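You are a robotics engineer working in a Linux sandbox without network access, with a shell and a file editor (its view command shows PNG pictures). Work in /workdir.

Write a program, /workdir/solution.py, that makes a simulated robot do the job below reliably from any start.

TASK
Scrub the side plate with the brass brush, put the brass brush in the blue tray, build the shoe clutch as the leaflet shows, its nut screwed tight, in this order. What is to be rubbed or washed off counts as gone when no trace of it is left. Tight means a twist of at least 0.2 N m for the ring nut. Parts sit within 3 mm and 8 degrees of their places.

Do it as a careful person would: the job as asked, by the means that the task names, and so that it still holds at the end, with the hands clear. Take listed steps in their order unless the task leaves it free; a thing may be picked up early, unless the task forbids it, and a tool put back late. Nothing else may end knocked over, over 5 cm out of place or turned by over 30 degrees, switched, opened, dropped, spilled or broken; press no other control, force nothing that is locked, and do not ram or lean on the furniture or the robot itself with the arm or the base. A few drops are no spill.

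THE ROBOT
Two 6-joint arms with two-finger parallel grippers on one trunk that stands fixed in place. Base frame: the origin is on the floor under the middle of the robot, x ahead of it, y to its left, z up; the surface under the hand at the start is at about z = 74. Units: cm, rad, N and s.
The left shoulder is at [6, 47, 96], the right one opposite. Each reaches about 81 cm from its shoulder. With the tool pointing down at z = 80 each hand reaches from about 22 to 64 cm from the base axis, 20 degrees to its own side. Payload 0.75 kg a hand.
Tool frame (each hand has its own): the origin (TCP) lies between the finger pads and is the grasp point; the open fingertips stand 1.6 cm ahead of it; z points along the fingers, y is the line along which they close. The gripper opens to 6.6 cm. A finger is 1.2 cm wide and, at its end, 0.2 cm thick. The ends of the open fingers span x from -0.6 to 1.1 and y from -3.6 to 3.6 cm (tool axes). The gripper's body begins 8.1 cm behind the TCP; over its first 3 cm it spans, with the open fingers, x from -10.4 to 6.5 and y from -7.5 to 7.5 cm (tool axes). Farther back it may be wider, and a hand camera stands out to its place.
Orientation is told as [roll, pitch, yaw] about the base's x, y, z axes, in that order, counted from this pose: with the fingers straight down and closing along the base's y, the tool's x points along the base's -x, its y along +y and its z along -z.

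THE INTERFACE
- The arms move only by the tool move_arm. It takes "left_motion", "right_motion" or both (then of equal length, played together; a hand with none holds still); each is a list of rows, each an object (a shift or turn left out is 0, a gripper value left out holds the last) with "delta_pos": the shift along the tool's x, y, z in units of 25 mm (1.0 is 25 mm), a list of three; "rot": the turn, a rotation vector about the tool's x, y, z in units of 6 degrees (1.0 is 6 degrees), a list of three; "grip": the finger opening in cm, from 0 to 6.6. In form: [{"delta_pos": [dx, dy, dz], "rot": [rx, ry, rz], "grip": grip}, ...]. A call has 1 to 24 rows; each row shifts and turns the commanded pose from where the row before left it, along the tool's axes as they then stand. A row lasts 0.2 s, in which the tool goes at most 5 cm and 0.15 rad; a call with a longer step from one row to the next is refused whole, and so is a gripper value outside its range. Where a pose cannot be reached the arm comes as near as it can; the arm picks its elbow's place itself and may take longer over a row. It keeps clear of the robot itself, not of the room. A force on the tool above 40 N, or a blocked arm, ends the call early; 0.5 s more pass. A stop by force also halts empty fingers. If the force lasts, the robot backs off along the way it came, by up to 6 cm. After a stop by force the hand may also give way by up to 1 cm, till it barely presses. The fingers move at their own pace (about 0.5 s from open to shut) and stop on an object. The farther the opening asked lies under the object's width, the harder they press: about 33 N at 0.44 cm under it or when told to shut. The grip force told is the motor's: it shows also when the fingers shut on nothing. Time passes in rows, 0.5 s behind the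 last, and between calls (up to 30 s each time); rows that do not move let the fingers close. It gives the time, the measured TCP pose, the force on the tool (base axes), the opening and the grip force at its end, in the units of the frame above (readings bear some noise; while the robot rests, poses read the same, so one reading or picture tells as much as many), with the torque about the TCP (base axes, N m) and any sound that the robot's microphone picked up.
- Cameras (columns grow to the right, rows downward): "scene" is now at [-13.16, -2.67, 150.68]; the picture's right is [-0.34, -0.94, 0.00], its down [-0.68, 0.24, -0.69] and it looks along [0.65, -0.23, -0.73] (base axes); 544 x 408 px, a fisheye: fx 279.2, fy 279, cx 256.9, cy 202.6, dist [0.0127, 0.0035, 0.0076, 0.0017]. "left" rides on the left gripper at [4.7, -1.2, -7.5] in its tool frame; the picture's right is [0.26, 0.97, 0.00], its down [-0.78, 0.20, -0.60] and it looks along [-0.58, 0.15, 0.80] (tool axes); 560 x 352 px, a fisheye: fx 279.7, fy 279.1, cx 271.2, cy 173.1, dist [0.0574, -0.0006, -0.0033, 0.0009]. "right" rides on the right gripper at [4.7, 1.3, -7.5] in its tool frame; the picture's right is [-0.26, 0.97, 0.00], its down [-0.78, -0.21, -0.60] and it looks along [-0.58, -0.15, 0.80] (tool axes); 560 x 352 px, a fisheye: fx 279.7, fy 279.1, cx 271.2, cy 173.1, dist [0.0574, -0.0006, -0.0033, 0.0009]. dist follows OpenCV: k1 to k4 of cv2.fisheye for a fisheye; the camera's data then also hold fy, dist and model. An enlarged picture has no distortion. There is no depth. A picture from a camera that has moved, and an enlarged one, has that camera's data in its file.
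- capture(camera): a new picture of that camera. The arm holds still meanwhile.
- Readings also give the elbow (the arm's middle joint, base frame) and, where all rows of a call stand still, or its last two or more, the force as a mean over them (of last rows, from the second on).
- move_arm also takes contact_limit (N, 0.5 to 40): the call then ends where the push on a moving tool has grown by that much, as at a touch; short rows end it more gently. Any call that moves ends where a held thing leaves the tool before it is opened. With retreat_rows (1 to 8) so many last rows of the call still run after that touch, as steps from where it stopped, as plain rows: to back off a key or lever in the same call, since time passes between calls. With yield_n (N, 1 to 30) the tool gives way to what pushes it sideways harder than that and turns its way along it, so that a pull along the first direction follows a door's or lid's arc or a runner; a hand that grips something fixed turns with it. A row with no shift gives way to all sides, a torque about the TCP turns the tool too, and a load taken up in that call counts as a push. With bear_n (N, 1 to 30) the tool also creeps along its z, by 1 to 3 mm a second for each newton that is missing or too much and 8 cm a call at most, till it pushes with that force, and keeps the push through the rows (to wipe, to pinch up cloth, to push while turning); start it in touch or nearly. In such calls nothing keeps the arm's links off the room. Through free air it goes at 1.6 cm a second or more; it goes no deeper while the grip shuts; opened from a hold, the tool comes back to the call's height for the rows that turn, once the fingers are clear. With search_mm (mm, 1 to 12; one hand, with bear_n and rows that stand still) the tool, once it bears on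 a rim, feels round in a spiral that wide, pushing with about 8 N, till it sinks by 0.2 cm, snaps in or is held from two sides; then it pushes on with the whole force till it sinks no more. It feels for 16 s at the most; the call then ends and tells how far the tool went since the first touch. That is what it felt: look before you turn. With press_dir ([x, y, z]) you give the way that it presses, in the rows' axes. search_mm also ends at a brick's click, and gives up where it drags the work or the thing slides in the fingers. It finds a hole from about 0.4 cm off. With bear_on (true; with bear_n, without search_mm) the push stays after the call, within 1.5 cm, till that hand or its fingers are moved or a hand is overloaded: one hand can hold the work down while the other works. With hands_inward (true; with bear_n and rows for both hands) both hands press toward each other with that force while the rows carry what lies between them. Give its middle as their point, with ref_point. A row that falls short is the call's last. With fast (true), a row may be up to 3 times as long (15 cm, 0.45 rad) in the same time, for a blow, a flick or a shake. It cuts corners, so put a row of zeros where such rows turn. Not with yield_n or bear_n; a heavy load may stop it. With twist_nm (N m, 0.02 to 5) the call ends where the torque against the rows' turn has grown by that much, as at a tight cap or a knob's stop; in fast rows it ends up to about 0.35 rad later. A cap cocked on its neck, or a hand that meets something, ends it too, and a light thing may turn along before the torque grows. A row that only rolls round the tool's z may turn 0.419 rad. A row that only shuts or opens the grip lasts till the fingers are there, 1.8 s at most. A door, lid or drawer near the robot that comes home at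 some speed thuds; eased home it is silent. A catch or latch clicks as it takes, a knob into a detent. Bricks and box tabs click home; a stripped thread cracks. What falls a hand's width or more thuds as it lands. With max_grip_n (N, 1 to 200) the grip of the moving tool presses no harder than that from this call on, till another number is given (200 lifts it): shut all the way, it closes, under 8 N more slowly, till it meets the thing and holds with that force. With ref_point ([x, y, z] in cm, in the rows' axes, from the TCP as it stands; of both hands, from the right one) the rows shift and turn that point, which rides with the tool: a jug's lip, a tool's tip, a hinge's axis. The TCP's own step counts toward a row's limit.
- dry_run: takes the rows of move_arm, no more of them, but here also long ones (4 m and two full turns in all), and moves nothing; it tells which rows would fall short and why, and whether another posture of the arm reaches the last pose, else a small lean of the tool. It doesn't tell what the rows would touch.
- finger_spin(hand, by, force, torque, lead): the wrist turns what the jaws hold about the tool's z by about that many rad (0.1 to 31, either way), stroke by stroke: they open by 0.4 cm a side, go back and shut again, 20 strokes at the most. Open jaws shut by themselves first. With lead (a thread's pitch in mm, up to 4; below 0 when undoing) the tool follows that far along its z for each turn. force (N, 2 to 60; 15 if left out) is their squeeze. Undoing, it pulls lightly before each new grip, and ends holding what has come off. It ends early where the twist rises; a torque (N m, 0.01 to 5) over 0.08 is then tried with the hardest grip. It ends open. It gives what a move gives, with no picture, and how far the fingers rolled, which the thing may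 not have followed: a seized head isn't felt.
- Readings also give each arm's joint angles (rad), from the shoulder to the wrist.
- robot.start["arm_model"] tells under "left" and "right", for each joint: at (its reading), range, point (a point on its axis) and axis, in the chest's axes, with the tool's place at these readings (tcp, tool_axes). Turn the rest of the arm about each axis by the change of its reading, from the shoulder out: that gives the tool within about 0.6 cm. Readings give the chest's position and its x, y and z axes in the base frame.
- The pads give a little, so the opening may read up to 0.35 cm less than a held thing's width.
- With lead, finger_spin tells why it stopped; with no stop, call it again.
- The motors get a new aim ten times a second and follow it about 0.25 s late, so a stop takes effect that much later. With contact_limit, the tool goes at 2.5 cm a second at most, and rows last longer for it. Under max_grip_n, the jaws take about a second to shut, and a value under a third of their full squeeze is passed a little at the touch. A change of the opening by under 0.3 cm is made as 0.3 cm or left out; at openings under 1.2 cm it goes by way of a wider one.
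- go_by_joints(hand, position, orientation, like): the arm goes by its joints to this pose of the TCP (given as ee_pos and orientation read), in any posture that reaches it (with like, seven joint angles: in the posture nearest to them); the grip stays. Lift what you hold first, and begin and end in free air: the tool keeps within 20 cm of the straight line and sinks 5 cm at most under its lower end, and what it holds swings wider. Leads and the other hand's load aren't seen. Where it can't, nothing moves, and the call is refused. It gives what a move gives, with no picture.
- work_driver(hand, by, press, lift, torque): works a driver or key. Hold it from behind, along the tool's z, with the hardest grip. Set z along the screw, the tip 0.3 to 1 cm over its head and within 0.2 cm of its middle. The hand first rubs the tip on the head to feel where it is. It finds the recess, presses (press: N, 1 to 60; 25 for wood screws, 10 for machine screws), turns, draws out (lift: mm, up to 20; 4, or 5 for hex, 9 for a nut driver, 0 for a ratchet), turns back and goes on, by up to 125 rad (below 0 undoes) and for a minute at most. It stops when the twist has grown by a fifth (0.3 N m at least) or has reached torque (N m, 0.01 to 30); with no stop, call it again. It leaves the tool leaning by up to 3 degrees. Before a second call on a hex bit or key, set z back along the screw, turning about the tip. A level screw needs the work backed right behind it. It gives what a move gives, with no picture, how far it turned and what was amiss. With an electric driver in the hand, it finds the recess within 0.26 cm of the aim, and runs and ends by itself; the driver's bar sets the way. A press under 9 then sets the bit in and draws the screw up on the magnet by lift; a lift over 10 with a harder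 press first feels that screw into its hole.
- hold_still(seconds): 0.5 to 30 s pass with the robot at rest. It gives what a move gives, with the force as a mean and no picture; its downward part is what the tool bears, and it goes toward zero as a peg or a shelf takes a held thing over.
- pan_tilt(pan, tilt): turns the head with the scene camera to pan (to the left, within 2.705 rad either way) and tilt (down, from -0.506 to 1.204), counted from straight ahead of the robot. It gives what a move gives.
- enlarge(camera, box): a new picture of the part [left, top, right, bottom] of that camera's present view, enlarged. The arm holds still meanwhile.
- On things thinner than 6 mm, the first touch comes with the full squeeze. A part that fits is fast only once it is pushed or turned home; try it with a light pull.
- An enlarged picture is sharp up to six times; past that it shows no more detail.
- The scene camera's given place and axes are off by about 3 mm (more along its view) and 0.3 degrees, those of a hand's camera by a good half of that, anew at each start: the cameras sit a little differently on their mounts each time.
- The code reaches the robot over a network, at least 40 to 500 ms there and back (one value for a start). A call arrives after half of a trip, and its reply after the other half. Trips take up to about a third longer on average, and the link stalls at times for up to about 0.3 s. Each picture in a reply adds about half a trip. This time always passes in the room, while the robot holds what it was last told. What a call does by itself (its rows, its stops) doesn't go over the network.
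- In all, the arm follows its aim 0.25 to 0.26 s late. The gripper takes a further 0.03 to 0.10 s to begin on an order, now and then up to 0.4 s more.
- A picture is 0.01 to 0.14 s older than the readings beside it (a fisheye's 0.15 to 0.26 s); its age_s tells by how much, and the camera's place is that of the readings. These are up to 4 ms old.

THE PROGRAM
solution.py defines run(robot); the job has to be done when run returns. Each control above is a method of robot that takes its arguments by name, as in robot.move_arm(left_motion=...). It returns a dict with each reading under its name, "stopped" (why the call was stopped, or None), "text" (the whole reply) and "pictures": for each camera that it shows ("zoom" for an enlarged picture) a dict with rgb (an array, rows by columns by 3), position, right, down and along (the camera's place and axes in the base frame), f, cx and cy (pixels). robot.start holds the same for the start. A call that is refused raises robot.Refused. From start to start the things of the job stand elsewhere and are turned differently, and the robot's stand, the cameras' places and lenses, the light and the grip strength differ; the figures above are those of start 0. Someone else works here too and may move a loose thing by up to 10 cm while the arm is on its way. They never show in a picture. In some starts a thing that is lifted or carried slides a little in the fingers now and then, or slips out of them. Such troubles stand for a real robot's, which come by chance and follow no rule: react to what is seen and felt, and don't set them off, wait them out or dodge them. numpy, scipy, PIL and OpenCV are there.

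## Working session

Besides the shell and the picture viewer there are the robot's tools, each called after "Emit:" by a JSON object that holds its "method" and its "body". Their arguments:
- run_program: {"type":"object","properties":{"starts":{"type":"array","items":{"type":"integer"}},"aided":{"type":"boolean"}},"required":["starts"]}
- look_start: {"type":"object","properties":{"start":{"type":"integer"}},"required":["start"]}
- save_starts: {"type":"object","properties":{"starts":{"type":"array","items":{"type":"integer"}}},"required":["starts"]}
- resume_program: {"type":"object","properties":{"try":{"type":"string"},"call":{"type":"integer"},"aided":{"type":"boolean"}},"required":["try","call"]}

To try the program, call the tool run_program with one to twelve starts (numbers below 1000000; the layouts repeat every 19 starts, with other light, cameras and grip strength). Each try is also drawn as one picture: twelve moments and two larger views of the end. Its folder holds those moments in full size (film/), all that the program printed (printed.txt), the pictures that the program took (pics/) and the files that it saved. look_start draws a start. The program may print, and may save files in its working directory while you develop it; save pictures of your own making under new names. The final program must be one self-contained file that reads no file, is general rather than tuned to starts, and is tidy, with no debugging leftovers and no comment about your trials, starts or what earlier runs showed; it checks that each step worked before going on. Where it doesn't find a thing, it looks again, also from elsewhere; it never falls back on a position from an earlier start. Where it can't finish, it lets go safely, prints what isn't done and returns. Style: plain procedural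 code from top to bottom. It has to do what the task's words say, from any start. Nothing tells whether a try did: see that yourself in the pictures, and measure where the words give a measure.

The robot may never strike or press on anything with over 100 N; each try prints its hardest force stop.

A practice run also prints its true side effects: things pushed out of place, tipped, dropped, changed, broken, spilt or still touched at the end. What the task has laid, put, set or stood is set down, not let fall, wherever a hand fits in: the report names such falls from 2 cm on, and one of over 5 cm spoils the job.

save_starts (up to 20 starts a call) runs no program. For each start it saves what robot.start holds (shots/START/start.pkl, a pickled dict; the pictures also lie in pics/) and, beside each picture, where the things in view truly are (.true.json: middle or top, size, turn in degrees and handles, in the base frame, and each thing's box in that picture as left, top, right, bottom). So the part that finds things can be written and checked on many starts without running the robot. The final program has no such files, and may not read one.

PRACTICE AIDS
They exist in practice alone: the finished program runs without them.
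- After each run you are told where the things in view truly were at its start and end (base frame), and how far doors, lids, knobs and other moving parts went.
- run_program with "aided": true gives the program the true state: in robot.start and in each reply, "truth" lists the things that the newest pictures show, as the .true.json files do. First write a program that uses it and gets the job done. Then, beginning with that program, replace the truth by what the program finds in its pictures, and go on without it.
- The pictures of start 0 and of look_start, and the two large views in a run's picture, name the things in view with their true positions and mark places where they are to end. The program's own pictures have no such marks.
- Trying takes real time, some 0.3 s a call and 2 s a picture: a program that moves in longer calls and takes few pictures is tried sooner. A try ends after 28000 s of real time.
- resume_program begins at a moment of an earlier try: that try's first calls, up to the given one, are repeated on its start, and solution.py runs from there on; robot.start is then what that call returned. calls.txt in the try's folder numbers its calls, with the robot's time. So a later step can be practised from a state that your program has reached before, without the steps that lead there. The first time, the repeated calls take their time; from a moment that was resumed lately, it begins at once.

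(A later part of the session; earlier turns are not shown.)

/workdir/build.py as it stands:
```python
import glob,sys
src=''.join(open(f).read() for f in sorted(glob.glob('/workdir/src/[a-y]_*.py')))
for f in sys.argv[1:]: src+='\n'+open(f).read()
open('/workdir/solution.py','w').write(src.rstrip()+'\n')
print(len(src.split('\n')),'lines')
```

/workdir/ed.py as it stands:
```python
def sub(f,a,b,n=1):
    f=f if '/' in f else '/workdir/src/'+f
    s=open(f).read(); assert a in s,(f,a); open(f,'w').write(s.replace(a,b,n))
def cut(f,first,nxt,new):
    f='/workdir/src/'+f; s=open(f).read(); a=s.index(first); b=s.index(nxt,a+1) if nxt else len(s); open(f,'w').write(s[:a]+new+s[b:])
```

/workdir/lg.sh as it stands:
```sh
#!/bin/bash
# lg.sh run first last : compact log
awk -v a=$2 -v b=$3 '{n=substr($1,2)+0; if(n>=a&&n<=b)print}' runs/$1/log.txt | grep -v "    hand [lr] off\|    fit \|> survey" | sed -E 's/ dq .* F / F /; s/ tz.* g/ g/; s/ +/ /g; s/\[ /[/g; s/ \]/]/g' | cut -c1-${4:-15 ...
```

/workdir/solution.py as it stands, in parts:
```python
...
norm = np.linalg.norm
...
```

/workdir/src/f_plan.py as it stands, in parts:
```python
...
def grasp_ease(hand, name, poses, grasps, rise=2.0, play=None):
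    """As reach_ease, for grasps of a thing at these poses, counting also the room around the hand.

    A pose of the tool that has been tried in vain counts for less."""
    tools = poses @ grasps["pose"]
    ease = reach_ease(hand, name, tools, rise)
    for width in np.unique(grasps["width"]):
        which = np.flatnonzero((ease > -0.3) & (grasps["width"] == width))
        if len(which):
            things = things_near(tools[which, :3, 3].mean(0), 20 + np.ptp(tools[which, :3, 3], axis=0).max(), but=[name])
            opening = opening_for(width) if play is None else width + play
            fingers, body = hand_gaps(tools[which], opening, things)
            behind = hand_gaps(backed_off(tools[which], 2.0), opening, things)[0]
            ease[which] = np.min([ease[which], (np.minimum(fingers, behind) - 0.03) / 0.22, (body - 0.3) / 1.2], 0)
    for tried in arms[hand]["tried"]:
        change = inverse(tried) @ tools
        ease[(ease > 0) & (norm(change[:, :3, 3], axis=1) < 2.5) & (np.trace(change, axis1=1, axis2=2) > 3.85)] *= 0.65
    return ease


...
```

View /workdir/v/a.png

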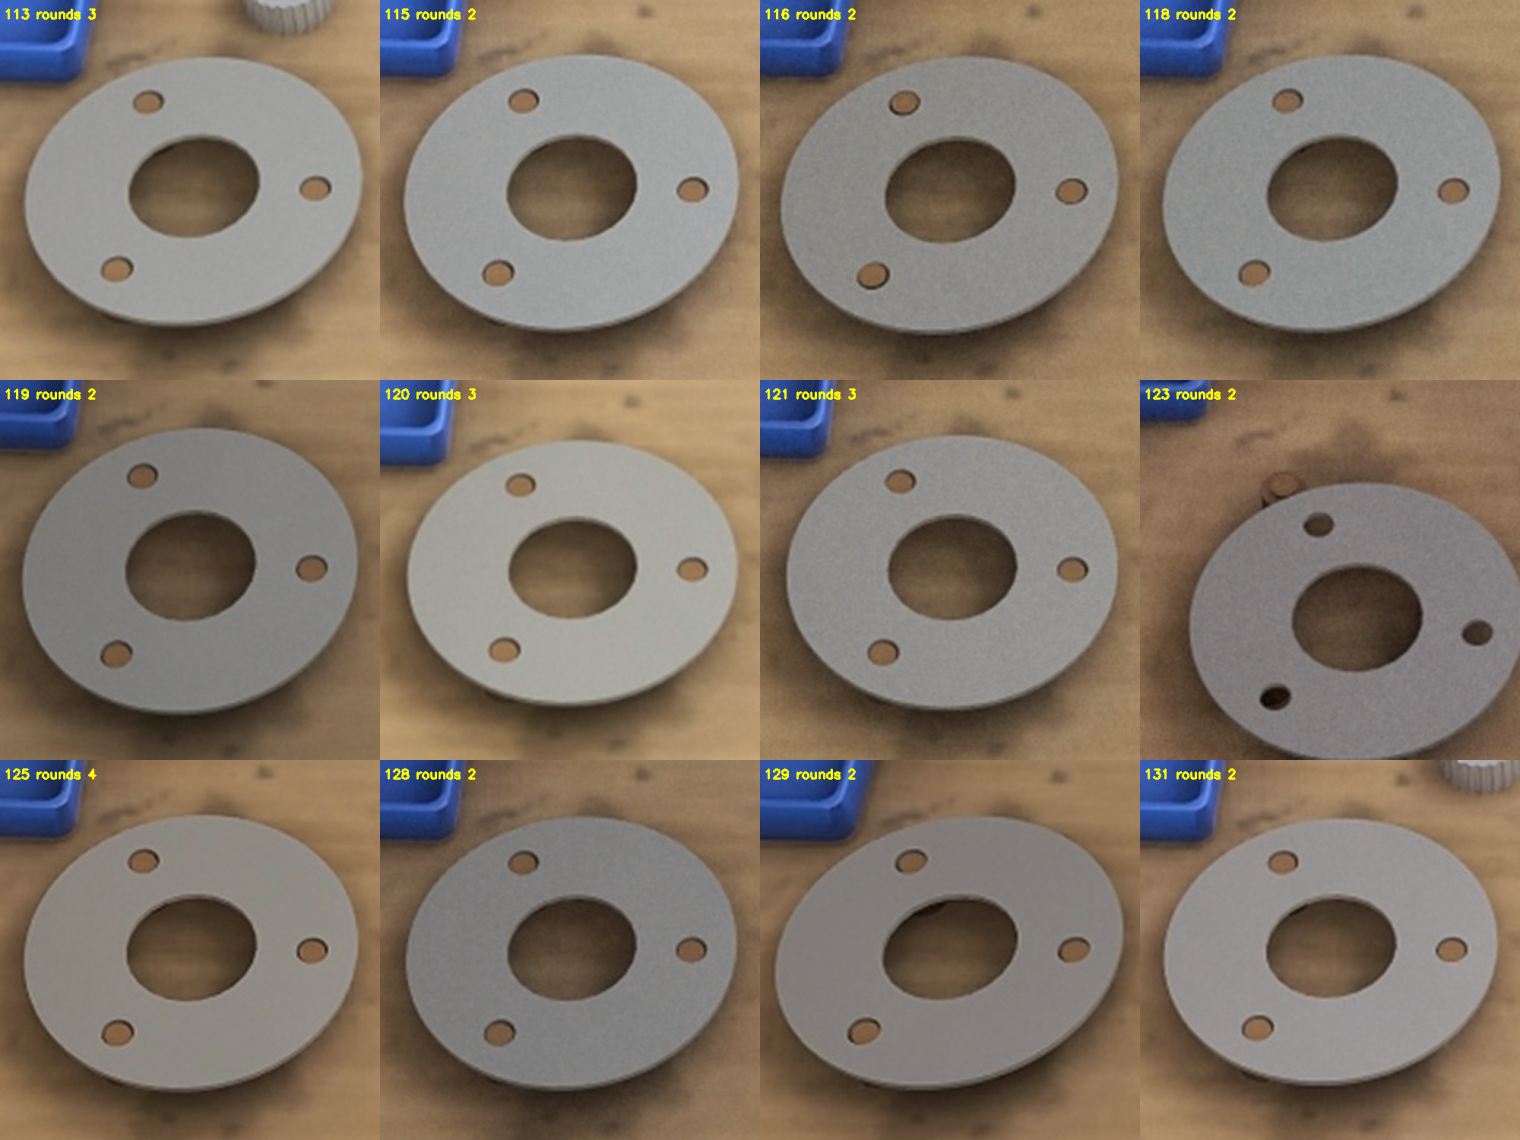

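```bash
cd /workdir; grep -n "FAILED STEP\|-> plan_\|-> survey" runs/019_start123/log.txt | cut -c1-420 | sed "s/'board.*'tray': ([^)]*), //" | awk 'NR<8 || NR>28' | cut -c1-330; ./lg.sh 019_start123 228 250 200 | grep -v "! move" | head -30
```

```text
4:[11 6]    -> survey {'plate': ([37.6, 8.1, 76.7], 0), 'brush': ([63.0, -8.6, 76.1], 5), 'drum': ([49.4, -21.7, 78.0], 0), 'shoe 1': ([35.7, -20.5, 76.0], 0), 'shoe 2': ([37.0, -7.3, 76.0], 0), 'shoe 3': ([33.1, -29.7, 76.0], 0), 'nut': ([48.7, 3.9, 75.8], 2)} cpu3.5
7:[12 6]    -> plan_move left merit -4.56 p5>p5 to [35.25  8.07 77.36] yaw 0 goal True cpu0.2
9:[12 6]    -> plan_hand_over merit -9.00  cpu0.3
10:[12 6] FAILED STEP scrub_plate Failed('no hand can take the brush where it is to go')
14:[19 6]    -> survey {'brush': ([62.5, -8.2, 76.6], 6), 'shoe 1': ([35.7, -20.6, 76.0], 1), 'shoe 2': ([37.0, -7.3, 76.0], 0), 'shoe 3': ([33.1, -29.7, 76.0], 0), 'plate': ([37.6, 8.1, 76.8], 1), 'drum': ([49.4, -21.7, 78.0], 0), 'nut': ([48.7, 3.9, 75.8], 2)} cpu1.3
17:[19 6]    -> plan_move left merit -4.15 p11>p5 to [35.26  8.08 77.36] yaw 0 goal True cpu0.2
19:[19 6]    -> plan_hand_over merit -0.13 right at [33.73  3.93 86.66] goal False cpu0.7
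847:[454 636]    -> plan_move right merit 1.35 p40>p40 to [52.71 -6.74 84.4 ] yaw -0 goal True cpu4.2
877:[464 658] FAILED STEP fit_next_part Failed('the nut is not where it was seen')
887:[470 666]    -> survey {'brush': ([52.9, 16.1, 77.1], 6), 'nut': ([54.8, -3.3, 81.9], 2)} cpu1.0
891:[470 666]    -> plan_move right merit 1.25 p39f>p40f to [52.68 -6.76 84.4 ] yaw 20 goal True cpu4.0
978:[494 707] FAILED STEP fit_next_part Failed('the nut lies 0.2 cm beside and -1.1 cm above its seat')
988:[500 714]    -> survey {'brush': ([52.9, 16.1, 77.1], 6), 'nut': ([52.7, -6.8, 83.9], 1)} cpu1.0
993:[500 714]    -> plan_move right merit -7.27 p60f>p31 to [46.6   3.55 76.59] yaw 140 goal False cpu3.3
994:[500 714]    -> plan_move right merit -7.21 p30>p62f to [ 34.1  -10.53  76.59] yaw 40 goal False cpu9.2
996:[500 714] FAILED STEP fit_next_part Failed('no hand can take the nut where it is to go')
1003:[503 714]    -> survey {'brush': ([52.9, 16.1, 77.1], 6), 'nut': ([52.8, -6.8, 83.9], 1)} cpu1.1
1008:[503 714]    -> plan_move right merit 0.50 p60f>p31 to [ 37.58 -11.09  76.59] yaw -100 goal False cpu2.9
1009:[503 714]    -> plan_move right merit 0.10 p60f>p31 to [ 37.58 -11.09  76.59] yaw -100 goal False cpu8.6
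1058:[524 770]    -> plan_move right merit 1.32 p43f>p47 to [52.76 -6.77 84.4 ] yaw 160 goal True cpu3.6
1066:[526 781] FAILED STEP fit_next_part Failed('the right arm did not get through: out of reach')
1073:[533 789]    -> survey {'brush': ([52.9, 16.1, 77.1], 6), 'nut': ([37.9, -11.4, 76.6], 91)} cpu0.9
1077:[533 789]    -> plan_move right merit 1.25 p51>p40f to [52.74 -6.78 84.4 ] yaw 91 goal True cpu3.8
1142:[558 830]    -> survey {'brush': ([52.9, 16.1, 77.1], 6)} cpu0.8
1454:[741 1145]    -> survey {'brush': ([52.9, 16.1, 77.1], 6)} cpu0.6
[228 355] misfit z3.90 [0.09 0. 2.16] [0.1 0. 2.15] r [0.2 -0.3 0.1]
[228 355] misfit z6.00 [0.09 0. 0.06] [0.1 0. 0.05] r [0.2 -0.3 0.1]
[229 357] move r 5 to [49.37 -7.22 83.42] by [-0.09 0.01 -0.04] err [-0.15 -0.03 -0.07] F [-11. -8. 2.] w2.55 e1.15 s3 g26.9 
[230 357] misfit z3.90 [-0.16 -0.02 2.] [-0.16 -0.01 2.01] r [-0. 0.3 -0.1]
[230 357] misfit z6.00 [-0.16 -0.02 -0.1] [-0.16 -0.01 -0.09] r [-0. 0.3 -0.1]
[231 359] move r 5 to [49.37 -7.23 83.42] by [0.15 0.01 0.09] err [0.03 -0. 0.01] F [-10. -6. 3.] w2.55 e1.14 s3 g27.0 
[232 359] misfit z3.90 [0.01 -0. 2.11] [0.03 -0.01 2.12] r [-0.3 -0.2 0.4]
[232 359] misfit z6.00 [0.01 -0. 0.01] [0.03 -0.01 0.02] r [-0.3 -0.2 0.4]
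[232 359] sink right 0.2
[233 361] move r 4 to [49.4 -7.23 82.31] by [0. 0. -1.13] err [-0.03 -0.07 -0.06] F [-3. -2. 3.] w2.55 e1.14 s3 g27.2 
[234 361] misfit z3.90 [-0.02 -0.03 0.96] [-0.01 -0.03 0.95] r [0.2 0.1 0.2]
[234 361] misfit z4.90 [-0.02 -0.03 -0.04] [-0.01 -0.03 -0.05] r [0.2 0.1 0.2]
[234 361] sink right
[235 362] move r 3 to [49.36 -7.26 81.32] by [-0. 0. -0.95] err [0.03 -0. 0.01] F [-2. -0. 4.] w2.55 e1.15 s3 g26.9 
[236 362] misfit z3.90 [-0.04 -0.07 0.05] [-0.04 -0.07 0.04] r [0.1 0.1 0.1]
[236 362] misfit z3.90 [-0.04 -0.07 0.05] [-0.04 -0.07 0.04] r [0.1 0.1 0.1]
[236 362] let_go right 0.7
[238 365] move r 3 to [49.27 -9.53 84.45] by [0.05 -2.28 3.16] err [0.03 -0.03 0.07] F [13. 7. -7.] w3.25 e1.20 s1 g0.1 
[238 365] check_seat right shoe 2
[239 365] misfit z3.30 [-0. 0.01 -0.01] [0. 0.01 -0.01] r [-0. 0. 0.1]
[239 365] OK fit_next_part
[240 369] move r 14 to [28. -44. 98.] by [-21.31 -34.43 13.48] err [-0.23 0.26 0.27] F [8. 1. 1.] w3.25 e2.01 s-30 g0.1 
[240 369] survey
[246 369] ===== fit_next_part
[246 369] fit_shoe shoe 1
[246 369] plan_move shoe 1 3.0
[246 369] -> plan_move right merit 1.05 p40>p40 to [53.01 -6.54 79.1] yaw -120 goal True cpu0.1
[246 369] take right shoe 1
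[246 369] reach_for right shoe 1
[248 378] move r 25 to [38.76 -19.35 81.07] by [10.73 24.6 -17.37] err [0.04 -0.06 -0.75] F [-12. -9. 3.] w4.14 e0.85 s-3 g0.0 
```

```bash
cd /workdir; ./lg.sh 019_start123 519 530 260 | head -30; grep -h "out of reach" runs/01[6-9]_*/printed.txt | sort | uniq -c; grep -c "out of reach" runs/01[6-9]_*/log.txt | grep -v ":0"
```

```text
[520 764] move r 1 to [37.58 -11.22 78.62] by [-0. -0.07 -1.26] err [0.17 0.04 0.16] F [-8. -6. 3.] w2.70 e1.12 s-3 g27.1 
[521 766] move r 4 to [37.58 -11.22 76.92] by [-0.17 -0.04 -1.86] err [-0.14 -0.02 0.12] F [-2. -2. 8.] w2.70 e1.13 s-3 g27.1 
[522 767] move r 2 to [37.58 -11.22 76.32] by [0.14 0.02 -0.72] err [0.07 0.18 0.7] F [-11. -8. 11.] w2.70 e1.12 s-3 g27.3 
[522 767] let_go right
[524 770] move r 3 to [39.34 -11.59 80.56] by [1.61 -0.85 3.49] err [-0.14 0.08 0.05] F [1. 2. -8.] w4.08 e1.05 s-2 g0.0 
[524 770] plan_move nut 2.5
[524 770] -> plan_move right merit 1.32 p43f>p47 to [52.76 -6.77 84.4] yaw 160 goal True cpu3.6
[524 770] take right nut
[524 770] reach_for right nut
[526 781] ! move_arm None right hand out of reach, approached as far as the arm can: row 13 (row 13: the arm would meet the robot's body; short by 0.4 cm and 0.0 rad)
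[526 781] move r 24 to [32.63 -10.22 80.47] by [-6.58 1.29 -0.14] err [0.12 -0.04 0.47] F [0. 1. 5.] w4.39 e1.66 s-9 g0.1 STOP
[526 781] reach_for FAILED the right arm did not get through: out of reach
[526 781] take FAILED the right arm did not get through: out of reach
[526 781] fit_nut FAILED the right arm did not get through: out of reach
[526 781] FAILED STEP fit_next_part Failed('the right arm did not get through: out of reach')
[526 781] free_hand left
[526 781] free_hand right
[526 781] let_go right 0.8
[528 783] move r 3 to [30.36 -9.76 83.85] by [-2.39 0.42 3.03] err [-0.06 -0.09 -0.47] F [3. 9. -7.] w5.19 e1.67 s-10 g0.1 
[529 789] move r 23 to [28. -44. 98.] by [-2.3 -34.15 14.61] err [0.04 0.03 -0.09] F [4. 1. -0.] w5.19 e1.99 s-30 g0.0 
[529 789] survey
      1 Trouble: the brush lies so in the hand that its place is out of reach
      1 Trouble: the drum lies so in the hand that its place is out of reach
      1 Trouble: the plate lies so in the hand that its place is out of reach
     25 Trouble: the right arm did not get through: out of reach
      1 Trouble: the shoe 3 lies so in the hand that its place is out of reach
runs/016_start65/log.txt:3
runs/016_start66/log.txt:4
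runs/017_start93/log.txt:2
runs/017_start94/log.txt:3
runs/018_start101/log.txt:1
runs/018_start99/log.txt:159
runs/019_start123/log.txt:5
```

```bash
cd /workdir; n=$(grep -n "out of reach" runs/018_start99/log.txt | head -1 | cut -d: -f1); sed -n "$((n-14)),$((n+32))p" runs/018_start99/log.txt | grep -v "fit \|hand r off\|hand l off" | cut -c1-260
```

```text
[312 503] reach_for right shoe 1
[313 511]   move r 13 to [ 28.27 -19.11  81.59] by [  0.04  24.67 -16.71] err [ 0.03 -0.1  -0.12] dq 2* 4* 2* -9* 1* -3 F [-3. -7.  4.] w4.00 e1.87 s-17 tz-0.17 g0.1 
[313 511] check_lie right shoe 1
[316 517]   ! move_arm None right hand out of reach, approached as far as the arm can: row 5 (row 5: the arm would meet the robot's body; short by 1.7 cm and 0.07 rad)
[316 517]   move r 8 to [ 27.8  -21.11  78.22] by [-0.5  -1.9  -3.44] err [0.3  1.08 2.22] dq -51 -104 -231* 1043 -90* -1048* F [ 4.  9. -6.] w4.00 e2.11 s-20 tz-0.23 g0.1 STOP
[316 517] reach_for FAILED the right arm did not get through: out of reach
[316 517] take FAILED the right arm did not get through: out of reach
[316 517] fit_shoe FAILED the right arm did not get through: out of reach
[316 517] FAILED STEP fit_next_part Failed('the right arm did not get through: out of reach')
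[316 517] free_hand left
[316 517] free_hand right
[316 517] let_go right 0.8
[318 520]   move r 3 to [ 26.19 -20.03  83.93] by [-1.81  0.02  3.49] err [-0.13  0.    0.57] dq 4 -25* 12 -7* -3 24* F [ 4.  8. -7.] w4.80 e2.14 s-21 tz0.23 g0.1 
[319 523]   move r 14 to [ 28. -44.  98.] by [  1.94 -23.97  13.5 ] err [-0.37 -0.06 -0.12] dq -18* -16 17* 20 -6 -19 F [ 1.  0. -7.] w4.80 e2.07 s-30 tz0.01 g0.1 
[319 523] survey
[326 523]    -> survey {'board': ([47.9, 3.1, 75.2], 0), 'holder': ([53.4, 2.9, 79.2], 0), 'tray': ([53.3, 25.1, 76.1], 0), 'brush': ([53.5, 24.7, 76.9], 4), 'shoe 1': ([31.1, -19.6, 75.6], 42), 'plate': ([38.1, 17.5, 76.8], 0), 'drum': ([57.6, -16.4, 78.1], 0
[326 523] ===== fit_next_part
[326 523] fit_shoe shoe 1
[326 523] plan_move shoe 1 3.0
[326 523]    -> plan_move left merit -1.33 p53>p24 to [53.44  2.9  79.1 ] yaw 120 goal True cpu0.5
[326 523] plan_hand_over shoe 1 3.0
[326 523]    -> plan_hand_over merit -0.23 right at [33.07  4.21 87.83] goal False cpu0.6
[326 523] hand_over shoe 1 right
[326 523] take right shoe 1
[326 523] reach_for right shoe 1
[327 532]   ! move_arm None right hand out of reach, approached as far as the arm can: row 17 (row 17: joint 2, 5 at its end (1 is at the shoulder); short by 0.7 cm and 0.035 rad)
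[327 532]   move r 16 to [ 35.43 -15.71  79.38] by [  7.8   28.39 -18.42] err [-0.51  0.21  0.48] dq 19* -42* 60 -23 -33 -3* F [-10. -10.   5.] w2.99 e0.48 s-1 tz0.05 g0.0 STOP
[327 532] reach_for FAILED the right arm did not get through: out of reach
[327 532] take FAILED the right arm did not get through: out of reach
[327 532] hand_over FAILED the right arm did not get through: out of reach
[327 532] fit_shoe FAILED the right arm did not get through: out of reach
[327 532] FAILED STEP fit_next_part Failed('the right arm did not get through: out of reach')
[327 532] free_hand left
[327 532] free_hand right
[327 532] let_go right 0.8
[329 534]   ! move_arm None right hand out of reach, approached as far as the arm can: row 1 (row 1: joint 2, 5 at its end (1 is at the shoulder); short by 0.8 cm and 0.035 rad)
```

```bash
cd /workdir; ./lg.sh 018_start99 329 350 240 | head -40; tail -5 runs/018_start99/log.txt | cut -c1-250; sed -n '/^def travel/,/^def is_parked/p' src_bak12/f_plan.py | diff - <(sed -n '/^def travel/,/^def is_parked/p' src/f_plan.py); diff src_bak12/d_arm.py src_bak13/d_arm.py
```

```text
[329 534] ! move_arm None right hand out of reach, approached as far as the arm can: row 1 (row 1: joint 2, 5 at its end (1 is at the shoulder); short by 0.8 cm and 0.035 rad)
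[329 534] move r 1 to [35.21 -15.2 80.66] by [0.32 0.24 0.8] err [-0.37 -0.28 -0.96] F [-16. -16. 4.] w3.81 e0.46 s-1 g0.0 STOP
[330 538] move r 15 to [28. -44. 98.] by [-6.84 -28.52 18.3] err [0.03 0.32 0.14] F [9. 3. 2.] w3.81 e2.04 s-30 g0.2 
[330 538] survey
[337 538] ===== fit_next_part
[337 538] fit_shoe shoe 1
[337 538] plan_move shoe 1 3.0
[337 538] -> plan_move left merit -1.48 p53>p24 to [53.44 2.9 79.1] yaw 120 goal True cpu0.4
[337 538] plan_hand_over shoe 1 3.0
[337 538] -> plan_hand_over merit -0.24 right at [34.34 7.91 86.7] goal False cpu0.5
[337 538] hand_over shoe 1 right
[337 538] take right shoe 1
[337 538] reach_for right shoe 1
[338 546] ! move_arm None right hand out of reach, approached as far as the arm can: row 15 (row 15: joint 2, 5 at its end (1 is at the shoulder); short by 0.6 cm and 0.017 rad)
[338 546] move r 15 to [35.45 -15.69 79.37] by [7.42 28.02 -18.7] err [0.55 -0.83 0.38] F [-17. -15. 4.] w2.99 e0.48 s-1 g0.1 STOP
[338 546] reach_for FAILED the right arm did not get through: out of reach
[338 546] take FAILED the right arm did not get through: out of reach
[338 546] hand_over FAILED the right arm did not get through: out of reach
[338 546] fit_shoe FAILED the right arm did not get through: out of reach
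[338 546] FAILED STEP fit_next_part Failed('the right arm did not get through: out of reach')
[338 546] free_hand left
[338 546] free_hand right
[338 546] let_go right 0.8
[340 548] ! move_arm None right hand out of reach, approached as far as the arm can: row 1 (row 1: joint 2, 5 at its end (1 is at the shoulder); short by 1.0 cm and 0.017 rad)
[340 548] move r 1 to [36.29 -16.22 80.54] by [0.33 0.23 0.8] err [-0.33 -0.23 -0.84] F [6. 6. 2.] w3.81 e0.48 s-1 g0.0 STOP
[341 552] move r 15 to [28. -44. 98.] by [-7.96 -27.55 18.3] err [0.26 -0.14 0.1] F [8. 2. 2.] w3.81 e2.03 s-29 g0.1 
[341 552] survey
[348 552] ===== fit_next_part
[348 552] fit_shoe shoe 1
[348 552] plan_move shoe 1 3.0
[348 552] -> plan_move left merit -1.46 p53>p24 to [53.44 2.9 79.1] yaw 120 goal True cpu0.5
[348 552] plan_hand_over shoe 1 3.0
[348 552] -> plan_hand_over merit -0.22 right at [34.22 3.18 89.6] goal False cpu0.6
[348 552] hand_over shoe 1 right
[348 552] take right shoe 1
[348 552] reach_for right shoe 1
[349 560] ! move_arm None right hand out of reach, approached as far as the arm can: row 15 (row 15: joint 2, 5 at its end (1 is at the shoulder); short by 0.3 cm and 0.017 rad)
[349 560] move r 15 to [35.44 -15.69 79.4] by [7.17 28.47 -18.65] err [0.17 -0.66 0.19] F [-17. -15. 5.] w2.99 e0.48 s-1 g0.1 STOP
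[349 560] reach_for FAILED the right arm did not get through: out of reach
[349 560] take FAILED the right arm did not get through: out of reach
[560 839]   move r 1 to [ 36.   -16.14  80.14] by [0.33 0.22 0.8 ] err [-0.46 -0.34 -1.24] dq -0* -10 65 -3 -53 -6 F [3. 3. 3.] w3.81 e0.49 s-2 tz0.00 g0.1 STOP
[561 843]   move r 15 to [ 28. -44.  98.] by [ -7.54 -27.51  19.1 ] err [ 0.16 -0.15 -0.34] dq -11 9* 4* 4* -12* -9* F [8. 2. 3.] w3.81 e2.05 s-30 tz-0.05 g0.1 
[561 843] survey
[568 843]    -> survey {'board': ([47.9, 3.1, 75.2], 0), 'holder': ([53.4, 2.9, 79.2], 0), 'tray': ([53.3, 25.1, 76.1], 0), 'brush': ([53.5, 24.7, 76.9], 3), 'shoe 1': ([31.1, -19.6, 75.6], 42), 'plate': ([38.1, 17.5, 76.8], 0), 'drum': ([57.6, -16.4
[568 843] END [('fitting the parts', <function _step.<locals>.g at 0x7f4d2149c540>), ('screwing the nut tight', <function _step.<locals>.g at 0x7f4d2149c5e0>)]
```

```bash
cd /workdir; python3 - <<'EOF'
from ed import *
sub('f_plan.py','''        ease[(ease > 0) & (norm(change[:, :3, 3], axis=1) < 2.5) & (np.trace(change, axis1=1, axis2=2) > 3.85)] *= 0.65
''','''        alike = (norm(change[:, :3, 3], axis=1) < 2.5) & (np.trace(change, axis1=1, axis2=2) > 3.85)
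        ease = ease - alike * np.maximum(0.35 * ease, 0.04)
''')
EOF
python3 build.py log_tail.py; (python3 fake.py 6 > v/f6.txt 2>&1 & python3 fake.py 14 > v/f14.txt 2>&1; wait); tail -4 v/f6.txt v/f14.txt | cut -c1-200; python3 -m pyflakes solution.py 2>/dev/null | head
```

```text
2441 lines
tail: option used in invalid context -- 4
```

```bash
cd /workdir; for f in v/f6.txt v/f14.txt; do tail -n 4 $f | cut -c1-200; done; wc -l solution.py; tail -n 3 solution.py
```

```text
Not sure: the nut is down on the drum, but the twist was not felt to grow enough.
The job is done.
sim 878 calls 532 pics 198 cpu 26 real min 44
Not sure: the nut is down on the drum, but the twist was not felt to grow enough.
The job is done.
sim 839 calls 498 pics 184 cpu 24 real min 42
2440 solution.py
def before(robot): pass
def run(robot):
    robot = Spy(robot); before(robot); _run(robot); say("END", steps_left()); after(robot)
```

Emit:
{"method": "run_program", "body": {"starts": [133,134,135,136,137,138,139,140,141,142,143,144], "aided": false}}

```text
start 133: the program ran to its end; ended at 848 s after 503 calls; force stops 0; side effects: none; picture: runs/020_start133/film.png
truly, at the start (base frame, cm): brass brush middle [30.7, -2.0, 75.5], turned -101.0 degrees; side plate middle [38.0, 17.6, 76.7], turned -90.0 degrees; tin top [53.1, 25.2, 75.6], turned -90.0 degrees; clutch shoe middle [60.7, -9.2, 75.9], turned 40.0 degrees; clutch shoe middle [42.0, -18.3, 75.9], turned -38.0 degrees; clutch shoe middle [30.1, -15.4, 75.4], turned -69.0 degrees; clutch drum middle [57.9, -22.4, 77.6], turned 81.0 degrees; ring nut middle [35.8, 9.4, 75.8], turned -102.0 degrees; shoe clutch board middle [47.8, 3.0, 75.4], turned -90.0 degrees; blue tray middle [53.1,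 25.2, 76.1], turned -90.0 degrees; drive plate on its holder middle [53.3, 3.0, 80.1], turned -90.0 degrees
truly, at the end (base frame, cm): brass brush middle [52.8, 25.3, 76.7], turned -1.0 degrees; side plate middle [53.2, 3.1, 80.1], turned 0.0 degrees; tin top [53.1, 25.2, 75.6], turned -90.0 degrees; clutch shoe middle [53.6, 0.1, 79.2], turned -120.0 degrees; clutch shoe middle [55.7, 4.9, 79.2], turned 0.0 degrees; clutch drum middle [53.3, 3.1, 81.0], turned 15.0 degrees; ring nut middle [53.2, 3.0, 84.0], turned -71.0 degrees; blue tray middle [53.1, 25.2, 76.1], turned -90.0 degrees
The job is done.

start 134: the program ran to its end; ended at 1217 s after 749 calls; force stops 1, the hardest at 40 N; side effects: none; picture: runs/020_start134/film.png
truly, at the start (base frame, cm): brass brush middle [37.3, 1.4, 76.9], turned -26.0 degrees; side plate middle [38.0, 12.6, 76.7], turned -90.0 degrees; tin top [53.1, 20.2, 75.6], turned -90.0 degrees; clutch shoe middle [57.2, -15.9, 75.9], turned 37.0 degrees; clutch shoe middle [39.7, -9.6, 75.9], turned 172.0 degrees; clutch shoe middle [30.6, -28.3, 75.5], turned -50.0 degrees; clutch drum middle [43.3, -29.9, 77.3], turned 163.0 degrees; ring nut middle [52.3, 8.1, 75.8], turned 89.0 degrees; shoe clutch board middle [47.8, -2.0, 75.4], turned -90.0 degrees; drive plate on its holder middle [53.3, -2.0, 80.1], turned -90.0 degrees; blue tray middle [53.1, 20.2, 76.1], turned -90.0 degrees
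truly, at the end (base frame, cm): brass brush middle [52.1, 18.9, 76.7], turned 179.0 degrees; side plate middle [51.9, -3.8, 80.1], turned -122.0 degrees; tin top [52.2, 18.9, 75.6], turned -91.0 degrees; clutch shoe middle [52.2, -6.9, 79.2], turned -121.0 degrees; clutch shoe middle [54.3, -2.1, 79.2], turned -2.0 degrees; clutch drum middle [51.8, -3.9, 81.0], turned -100.0 degrees; ring nut middle [51.8, -3.9, 84.0], turned 15.0 degrees; blue tray middle [52.2, 18.9, 76.1], turned -91.0 degrees
Trouble: the shoe 1 does not go on its second pin
Trouble: the plate does not go on
The job is done.

start 135: the program ran to its end; ended at 1045 s after 544 calls; force stops 0; side effects: none; picture: runs/020_start135/film.png
truly, at the start (base frame, cm): brass brush middle [29.9, -2.7, 75.5], turned -60.0 degrees; side plate middle [38.0, 17.6, 76.7], turned -90.0 degrees; tin top [53.1, 25.2, 75.6], turned -90.0 degrees; clutch shoe middle [47.5, -10.6, 75.9], turned -38.0 degrees; clutch shoe middle [43.3, -22.2, 75.9], turned -164.0 degrees; clutch shoe middle [35.0, -16.0, 75.9], turned -38.0 degrees; clutch drum middle [57.5, -16.2, 77.6], turned -90.0 degrees; ring nut middle [57.4, 13.5, 75.8], turned -22.0 degrees; shoe clutch board middle [47.8, 3.0, 75.4], turned -90.0 degrees; drive plate on its holder middle [53.3, 3.0, 80.1], turned -90.0 degrees; blue tray middle [53.1, 25.2, 76.1], turned -90.0 degrees
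truly, at the end (base frame, cm): brass brush middle [53.3, 25.3, 76.7], turned 180.0 degrees; side plate middle [53.4, 3.2, 80.1], turned -120.0 degrees; tin top [53.0, 25.3, 75.6], turned -90.0 degrees; clutch shoe middle [53.7, 0.2, 79.2], turned -120.0 degrees; clutch shoe middle [55.8, 5.1, 79.2], turned 0.0 degrees; clutch shoe middle [50.5, 4.4, 79.2], turned 120.0 degrees; clutch drum middle [53.4, 3.2, 81.0], turned -40.0 degrees; ring nut middle [53.4, 3.2, 84.0], turned -37.0 degrees; blue tray middle [53.0, 25.3, 76.1], turned -90.0 degrees
The job is done.

start 136: the program ran to its end; ended at 965 s after 645 calls; force stops 1, the hardest at 40 N; side effects: none; picture: runs/020_start136/film.png
truly, at the start (base frame, cm): brass brush middle [37.3, 6.0, 76.8], turned -90.0 degrees; side plate middle [38.0, 22.6, 76.7], turned -90.0 degrees; tin top [53.1, 30.2, 75.6], turned -90.0 degrees; clutch shoe middle [47.6, -5.5, 75.9], turned -38.0 degrees; clutch shoe middle [39.7, -19.2, 75.7], turned 131.0 degrees; clutch shoe middle [31.0, -14.1, 75.7], turned 91.0 degrees; clutch drum middle [56.6, -17.8, 77.6], turned 160.0 degrees; ring nut middle [59.7, -2.2, 75.8], turned -174.0 degrees; blue tray middle [53.1, 30.2, 76.1], turned -90.0 degrees; shoe clutch board middle [47.8, 8.0, 75.4], turned -90.0 degrees; drive plate on its holder middle [53.3, 8.0, 80.1], turned -90.0 degrees
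truly, at the end (base frame, cm): brass brush middle [52.7, 30.1, 76.7], turned 1.0 degrees; side plate middle [53.4, 8.0, 80.1], turned 0.0 degrees; tin top [53.0, 30.2, 75.6], turned -90.0 degrees; clutch shoe middle [50.6, 9.1, 79.2], turned 119.0 degrees; clutch shoe middle [55.9, 9.7, 79.2], turned 0.0 degrees; clutch shoe middle [53.8, 4.9, 79.2], turned -120.0 degrees; clutch drum middle [53.4, 7.9, 81.0], turned -120.0 degrees; ring nut middle [53.4, 7.9, 84.0], turned -134.0 degrees; blue tray middle [53.0, 30.2, 76.1], turned -90.0 degrees
Trouble: the drum has slipped out of the left hand
Trouble: the nut is not where it was seen
The job is done.

start 137: the program ran to its end; ended at 811 s after 567 calls; force stops 0; side effects: none; picture: runs/020_start137/film.png
truly, at the start (base frame, cm): brass brush middle [37.9, -20.2, 75.5], turned -85.0 degrees; side plate middle [38.0, 17.6, 76.7], turned -90.0 degrees; tin top [53.1, 25.2, 75.6], turned -90.0 degrees; clutch shoe middle [44.6, -8.3, 75.9], turned -104.0 degrees; clutch shoe middle [44.9, -19.7, 75.9], turned -112.0 degrees; clutch shoe middle [31.0, -20.2, 75.6], turned 115.0 degrees; clutch drum middle [57.5, -16.2, 77.6], turned -90.0 degrees; ring nut middle [32.5, -0.7, 75.8], turned 97.0 degrees; shoe clutch board middle [47.8, 3.0, 75.4], turned -90.0 degrees; drive plate on its holder middle [53.3, 3.0, 80.1], turned -90.0 degrees; blue tray middle [53.1, 25.2, 76.1], turned -90.0 degrees
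truly, at the end (base frame, cm): brass brush middle [53.5, 25.2, 76.7], turned 180.0 degrees; side plate middle [53.1, 3.3, 80.1], turned 0.0 degrees; tin top [53.0, 25.4, 75.6], turned -90.0 degrees; clutch shoe middle [53.5, 0.3, 79.2], turned -120.0 degrees; clutch shoe middle [55.6, 5.1, 79.2], turned 0.0 degrees; clutch shoe middle [50.3, 4.4, 79.2], turned 119.0 degrees; clutch drum middle [53.1, 3.3, 81.0], turned -76.0 degrees; ring nut middle [53.1, 3.2, 84.0], turned 116.0 degrees; blue tray middle [53.0, 25.4, 76.1], turned -90.0 degrees
The job is done.

start 138: the program ran to its end; ended at 807 s after 540 calls; force stops 0; side effects: none; picture: runs/020_start138/film.png
truly, at the start (base frame, cm): brass brush middle [32.3, -4.0, 76.8], turned -90.0 degrees; side plate middle [33.0, 12.6, 76.7], turned -90.0 degrees; tin top [48.1, 20.2, 75.6], turned -90.0 degrees; clutch shoe middle [40.2, -14.5, 75.9], turned 57.0 degrees; clutch shoe middle [41.2, -24.4, 75.9], turned -17.0 degrees; clutch shoe middle [29.0, -29.0, 75.7], turned -60.0 degrees; clutch drum middle [52.5, -21.2, 77.6], turned -90.0 degrees; ring nut middle [55.4, 11.2, 75.8], turned -91.0 degrees; blue tray middle [48.1, 20.2, 76.1], turned -90.0 degrees; shoe clutch board middle [42.8, -2.0, 75.4], turned -90.0 degrees; drive plate on its holder middle [48.3, -2.0, 80.1], turned -90.0 degrees
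truly, at the end (base frame, cm): brass brush middle [48.2, 19.8, 76.7], turned 179.0 degrees; side plate middle [48.3, -2.1, 80.1], turned -120.0 degrees; tin top [48.1, 20.1, 75.6], turned -90.0 degrees; clutch shoe middle [45.4, -0.9, 79.2], turned 119.0 degrees; clutch shoe middle [48.6, -5.1, 79.2], turned -120.0 degrees; clutch shoe middle [50.7, -0.2, 79.2], turned 0.0 degrees; clutch drum middle [48.3, -2.1, 81.0], turned -128.0 degrees; ring nut middle [48.3, -2.1, 84.0], turned -140.0 degrees; blue tray middle [48.1, 20.1, 76.1], turned -90.0 degrees; orange washing basket middle [66.2, 38.1, 78.2], turned -93.0 degrees
The job is done.

start 139: the program ran to its end; ended at 1058 s after 635 calls; force stops 0; side effects: none; picture: runs/020_start139/film.png
truly, at the start (base frame, cm): brass brush middle [39.8, -6.2, 76.8], turned -131.0 degrees; side plate middle [43.0, 7.6, 76.7], turned -90.0 degrees; tin top [58.1, 15.2, 75.6], turned -90.0 degrees; clutch shoe middle [49.4, -19.2, 75.9], turned 164.0 degrees; clutch shoe middle [51.0, -31.4, 75.9], turned 90.0 degrees; clutch shoe middle [40.0, -26.0, 75.9], turned -38.0 degrees; clutch drum middle [61.0, -27.9, 77.6], turned -178.0 degrees; ring nut middle [62.7, 4.3, 75.8], turned -176.0 degrees; shoe clutch board middle [52.8, -7.0, 75.4], turned -90.0 degrees; drive plate on its holder middle [58.3, -7.0, 80.1], turned -90.0 degrees; blue tray middle [58.1, 15.2, 76.1], turned -90.0 degrees
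truly, at the end (base frame, cm): brass brush middle [58.7, 14.6, 76.7], turned 179.0 degrees; side plate middle [58.5, -6.9, 80.1], turned -119.0 degrees; tin top [58.1, 15.1, 75.6], turned -90.0 degrees; clutch shoe middle [58.8, -10.0, 79.2], turned -120.0 degrees; clutch shoe middle [60.8, -5.1, 79.2], turned 0.0 degrees; clutch drum middle [58.5, -6.9, 81.0], turned -175.0 degrees; ring nut middle [58.5, -7.0, 84.0], turned 127.0 degrees
The job is done.

start 140: the program ran to its end; ended at 1006 s after 626 calls; force stops 0; side effects: none; picture: runs/020_start140/film.png
truly, at the start (base frame, cm): brass brush middle [37.3, -9.0, 76.8], turned -90.0 degrees; side plate middle [38.0, 7.6, 76.7], turned -90.0 degrees; tin top [53.1, 15.2, 75.6], turned -90.0 degrees; clutch shoe middle [45.0, -19.7, 75.9], turned -114.0 degrees; clutch shoe middle [32.1, -13.7, 75.9], turned -14.0 degrees; clutch shoe middle [30.8, -23.2, 75.7], turned 33.0 degrees; clutch drum middle [48.6, -32.5, 77.6], turned 87.0 degrees; ring nut middle [52.2, 7.2, 75.8], turned -73.0 degrees; blue tray middle [53.1, 15.2, 76.1], turned -90.0 degrees; drive plate on its holder middle [53.3, -7.0, 80.1], turned -90.0 degrees; shoe clutch board middle [47.8, -7.0, 75.4], turned -90.0 degrees; orange washing basket middle [63.3, 32.6, 78.2], turned -91.0 degrees; blue work shirt middle [65.6, 33.4, 78.8], its own corners (two of the hem, then the upper outer ends) [[64.9, 42.8, 74.8], [67.5, 32.3, 74.6], [52.7, 41.5, 75.6], [71.7, 40.2, 74.5]], the middle of its top edge [62.1, 22.3, 74.8], 12% lying open
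truly, at the end (base frame, cm): brass brush middle [54.1, 14.6, 76.7], turned 180.0 degrees; side plate middle [53.1, -7.5, 80.1], turned -123.0 degrees; tin top [53.1, 15.1, 75.6], turned -90.0 degrees; clutch shoe middle [53.3, -10.5, 79.2], turned -123.0 degrees; clutch shoe middle [50.3, -6.2, 79.2], turned 116.0 degrees; clutch shoe middle [55.5, -5.8, 79.2], turned -3.0 degrees; clutch drum middle [53.0, -7.5, 81.0], turned 163.0 degrees; ring nut middle [53.1, -7.5, 84.0], turned 171.0 degrees; orange washing basket middle [63.5, 32.5, 78.2], turned -91.0 degrees; blue work shirt middle [65.8, 33.3, 78.8], its own corners (two of the hem, then the upper outer ends) [[65.0, 42.8, 74.8], [67.7, 32.3, 74.6], [52.8, 41.4, 75.6], [71.8, 40.2, 74.5]], the middle of its top edge [62.3, 22.2, 74.8], 12% lying open
Trouble: the shoe 2 is not where it was seen
The job is done.

start 141: the program ran to its end; ended at 797 s after 565 calls; force stops 0; side effects: none; picture: runs/020_start141/film.png
truly, at the start (base frame, cm): brass brush middle [34.7, -4.3, 76.1], turned 45.0 degrees; side plate middle [38.0, 17.6, 76.7], turned -90.0 degrees; tin top [53.1, 25.2, 75.6], turned -90.0 degrees; clutch shoe middle [47.5, -10.6, 75.9], turned -38.0 degrees; clutch shoe middle [42.0, -18.3, 75.9], turned -38.0 degrees; clutch shoe middle [33.0, -18.9, 75.9], turned 175.0 degrees; clutch drum middle [56.5, -22.2, 77.6], turned 0.0 degrees; ring nut middle [39.6, 24.9, 75.8], turned -92.0 degrees; shoe clutch board middle [47.8, 3.0, 75.4], turned -90.0 degrees; drive plate on its holder middle [53.3, 3.0, 80.1], turned -90.0 degrees; blue tray middle [53.1, 25.2, 76.1], turned -90.0 degrees
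truly, at the end (base frame, cm): brass brush middle [53.7, 25.2, 76.7], turned -179.0 degrees; side plate middle [53.4, 3.3, 80.1], turned 0.0 degrees; tin top [53.3, 25.2, 75.6], turned -90.0 degrees; clutch shoe middle [53.8, 0.2, 79.2], turned -120.0 degrees; clutch shoe middle [55.8, 5.1, 79.2], turned 0.0 degrees; clutch shoe middle [50.5, 4.4, 79.2], turned 120.0 degrees; clutch drum middle [53.3, 3.2, 81.0], turned -23.0 degrees; ring nut middle [53.3, 3.2, 84.0], turned -96.0 degrees; blue tray middle [53.3, 25.2, 76.1], turned -90.0 degrees
The job is done.

start 142: the program ran to its end; ended at 1210 s after 783 calls; force stops 0; side effects: none; picture: runs/020_start142/film.png
truly, at the start (base frame, cm): brass brush middle [62.8, -8.7, 76.3], turned -88.0 degrees; side plate middle [38.0, 7.6, 76.7], turned -90.0 degrees; tin top [54.5, 15.9, 75.6], turned -88.0 degrees; clutch shoe middle [36.1, -21.2, 75.9], turned 62.0 degrees; clutch shoe middle [37.3, -8.0, 75.9], turned 45.0 degrees; clutch shoe middle [33.4, -30.3, 75.9], turned 39.0 degrees; clutch drum middle [49.7, -22.2, 77.6], turned 13.0 degrees; ring nut middle [49.0, 3.4, 75.8], turned 26.0 degrees; shoe clutch board middle [47.8, -7.0, 75.4], turned -90.0 degrees; drive plate on its holder middle [53.3, -7.0, 80.1], turned -90.0 degrees; blue tray middle [54.5, 15.9, 76.1], turned -88.0 degrees
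truly, at the end (base frame, cm): brass brush middle [55.4, 15.4, 76.7], turned -178.0 degrees; side plate middle [53.4, -7.0, 80.1], turned 0.0 degrees; tin top [54.6, 15.9, 75.6], turned -88.0 degrees; clutch shoe middle [53.8, -10.0, 79.2], turned -120.0 degrees; clutch shoe middle [50.6, -5.8, 79.2], turned 120.0 degrees; clutch shoe middle [55.8, -5.1, 79.2], turned 1.0 degrees; clutch drum middle [53.4, -6.9, 81.0], turned 3.0 degrees; ring nut middle [53.5, -7.0, 84.0], turned -32.0 degrees
Trouble: the fingers do not get around the shoe 3
Trouble: the fingers shut to 0.0 cm on the shoe 3
Trouble: the shoe 3 has slipped out of the right hand
Trouble: the shoe 3 has slipped out of the left hand
Trouble: the shoe 3 has slid so that a finger would meet the shaft
Trouble: the shoe 3 lies otherwise than it seemed from the head
The job is done.

start 143: the program ran to its end; ended at 1069 s after 653 calls; force stops 1, the hardest at 40 N; side effects: none; picture: runs/020_start143/film.png
truly, at the start (base frame, cm): brass brush middle [40.6, -0.1, 76.3], turned 85.0 degrees; side plate middle [38.0, 17.6, 76.7], turned -90.0 degrees; tin top [53.1, 25.2, 75.6], turned -90.0 degrees; clutch shoe middle [32.6, -1.3, 75.9], turned 56.0 degrees; clutch shoe middle [44.8, -20.1, 75.9], turned 20.0 degrees; clutch shoe middle [34.6, -22.0, 75.9], turned -37.0 degrees; clutch drum middle [57.8, -22.5, 77.6], turned 7.0 degrees; ring nut middle [32.5, -9.0, 75.8], turned -27.0 degrees; shoe clutch board middle [47.8, 3.0, 75.4], turned -90.0 degrees; drive plate on its holder middle [53.3, 3.0, 80.1], turned -90.0 degrees; blue tray middle [53.1, 25.2, 76.1], turned -90.0 degrees
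truly, at the end (base frame, cm): brass brush middle [53.9, 25.1, 76.7], turned 180.0 degrees; side plate middle [53.5, 3.4, 80.1], turned -121.0 degrees; tin top [53.1, 25.2, 75.6], turned -90.0 degrees; clutch shoe middle [50.7, 4.6, 79.2], turned 118.0 degrees; clutch shoe middle [53.8, 0.3, 79.2], turned -121.0 degrees; clutch drum middle [53.5, 3.4, 81.0], turned 16.0 degrees; ring nut middle [53.5, 3.3, 84.0], turned -30.0 degrees; blue tray middle [53.1, 25.2, 76.1], turned -90.0 degrees; orange washing basket middle [64.5, 43.8, 78.2], turned -93.0 degrees; blue work shirt middle [66.8, 44.5, 78.8], its own corners (two of the hem, then the upper outer ends) [[66.4, 53.9, 74.8], [68.7, 43.3, 74.6], [54.2, 53.1, 75.6], [73.1, 51.1, 74.5]], the middle of its top edge [62.9, 33.5, 74.8], 12% lying open
Trouble: the shoe 1 has slipped out of the left hand
Trouble: the right arm did not get through: out of reach
Trouble: the nut is not where it was seen
Trouble: the nut is not where it was seen
The job is done.

start 144: the program ran to its end; ended at 966 s after 566 calls; force stops 0; side effects: none; picture: runs/020_start144/film.png
truly, at the start (base frame, cm): brass brush middle [35.9, 2.5, 76.0], turned 19.0 degrees; side plate middle [38.0, 12.6, 76.7], turned -90.0 degrees; tin top [53.1, 20.2, 75.6], turned -90.0 degrees; clutch shoe middle [47.5, -15.6, 75.9], turned -38.0 degrees; clutch shoe middle [40.7, -25.4, 75.9], turned 54.0 degrees; clutch shoe middle [30.9, -21.8, 75.7], turned 15.0 degrees; clutch drum middle [55.1, -29.7, 77.3], turned 35.0 degrees; ring nut middle [54.4, 8.3, 75.8], turned 149.0 degrees; shoe clutch board middle [47.8, -2.0, 75.4], turned -90.0 degrees; blue tray middle [53.1, 20.2, 76.1], turned -90.0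 degrees; drive plate on its holder middle [53.3, -2.0, 80.1], turned -90.0 degrees
truly, at the end (base frame, cm): brass brush middle [53.5, 20.2, 76.7], turned -180.0 degrees; side plate middle [53.4, -2.0, 80.1], turned -120.0 degrees; tin top [53.1, 20.2, 75.6], turned -90.0 degrees; clutch shoe middle [53.8, -5.0, 79.2], turned -121.0 degrees; clutch shoe middle [50.7, -0.8, 79.2], turned 119.0 degrees; clutch shoe middle [55.9, -0.1, 79.2], turned 0.0 degrees; clutch drum middle [53.5, -2.0, 81.0], turned 114.0 degrees; ring nut middle [53.5, -2.0, 84.0], turned 87.0 degrees; blue tray middle [53.1, 20.2, 76.1], turned -90.0 degrees
Not sure: the nut is down on the drum, but the twist was not felt to grow enough.
The job is done.
```

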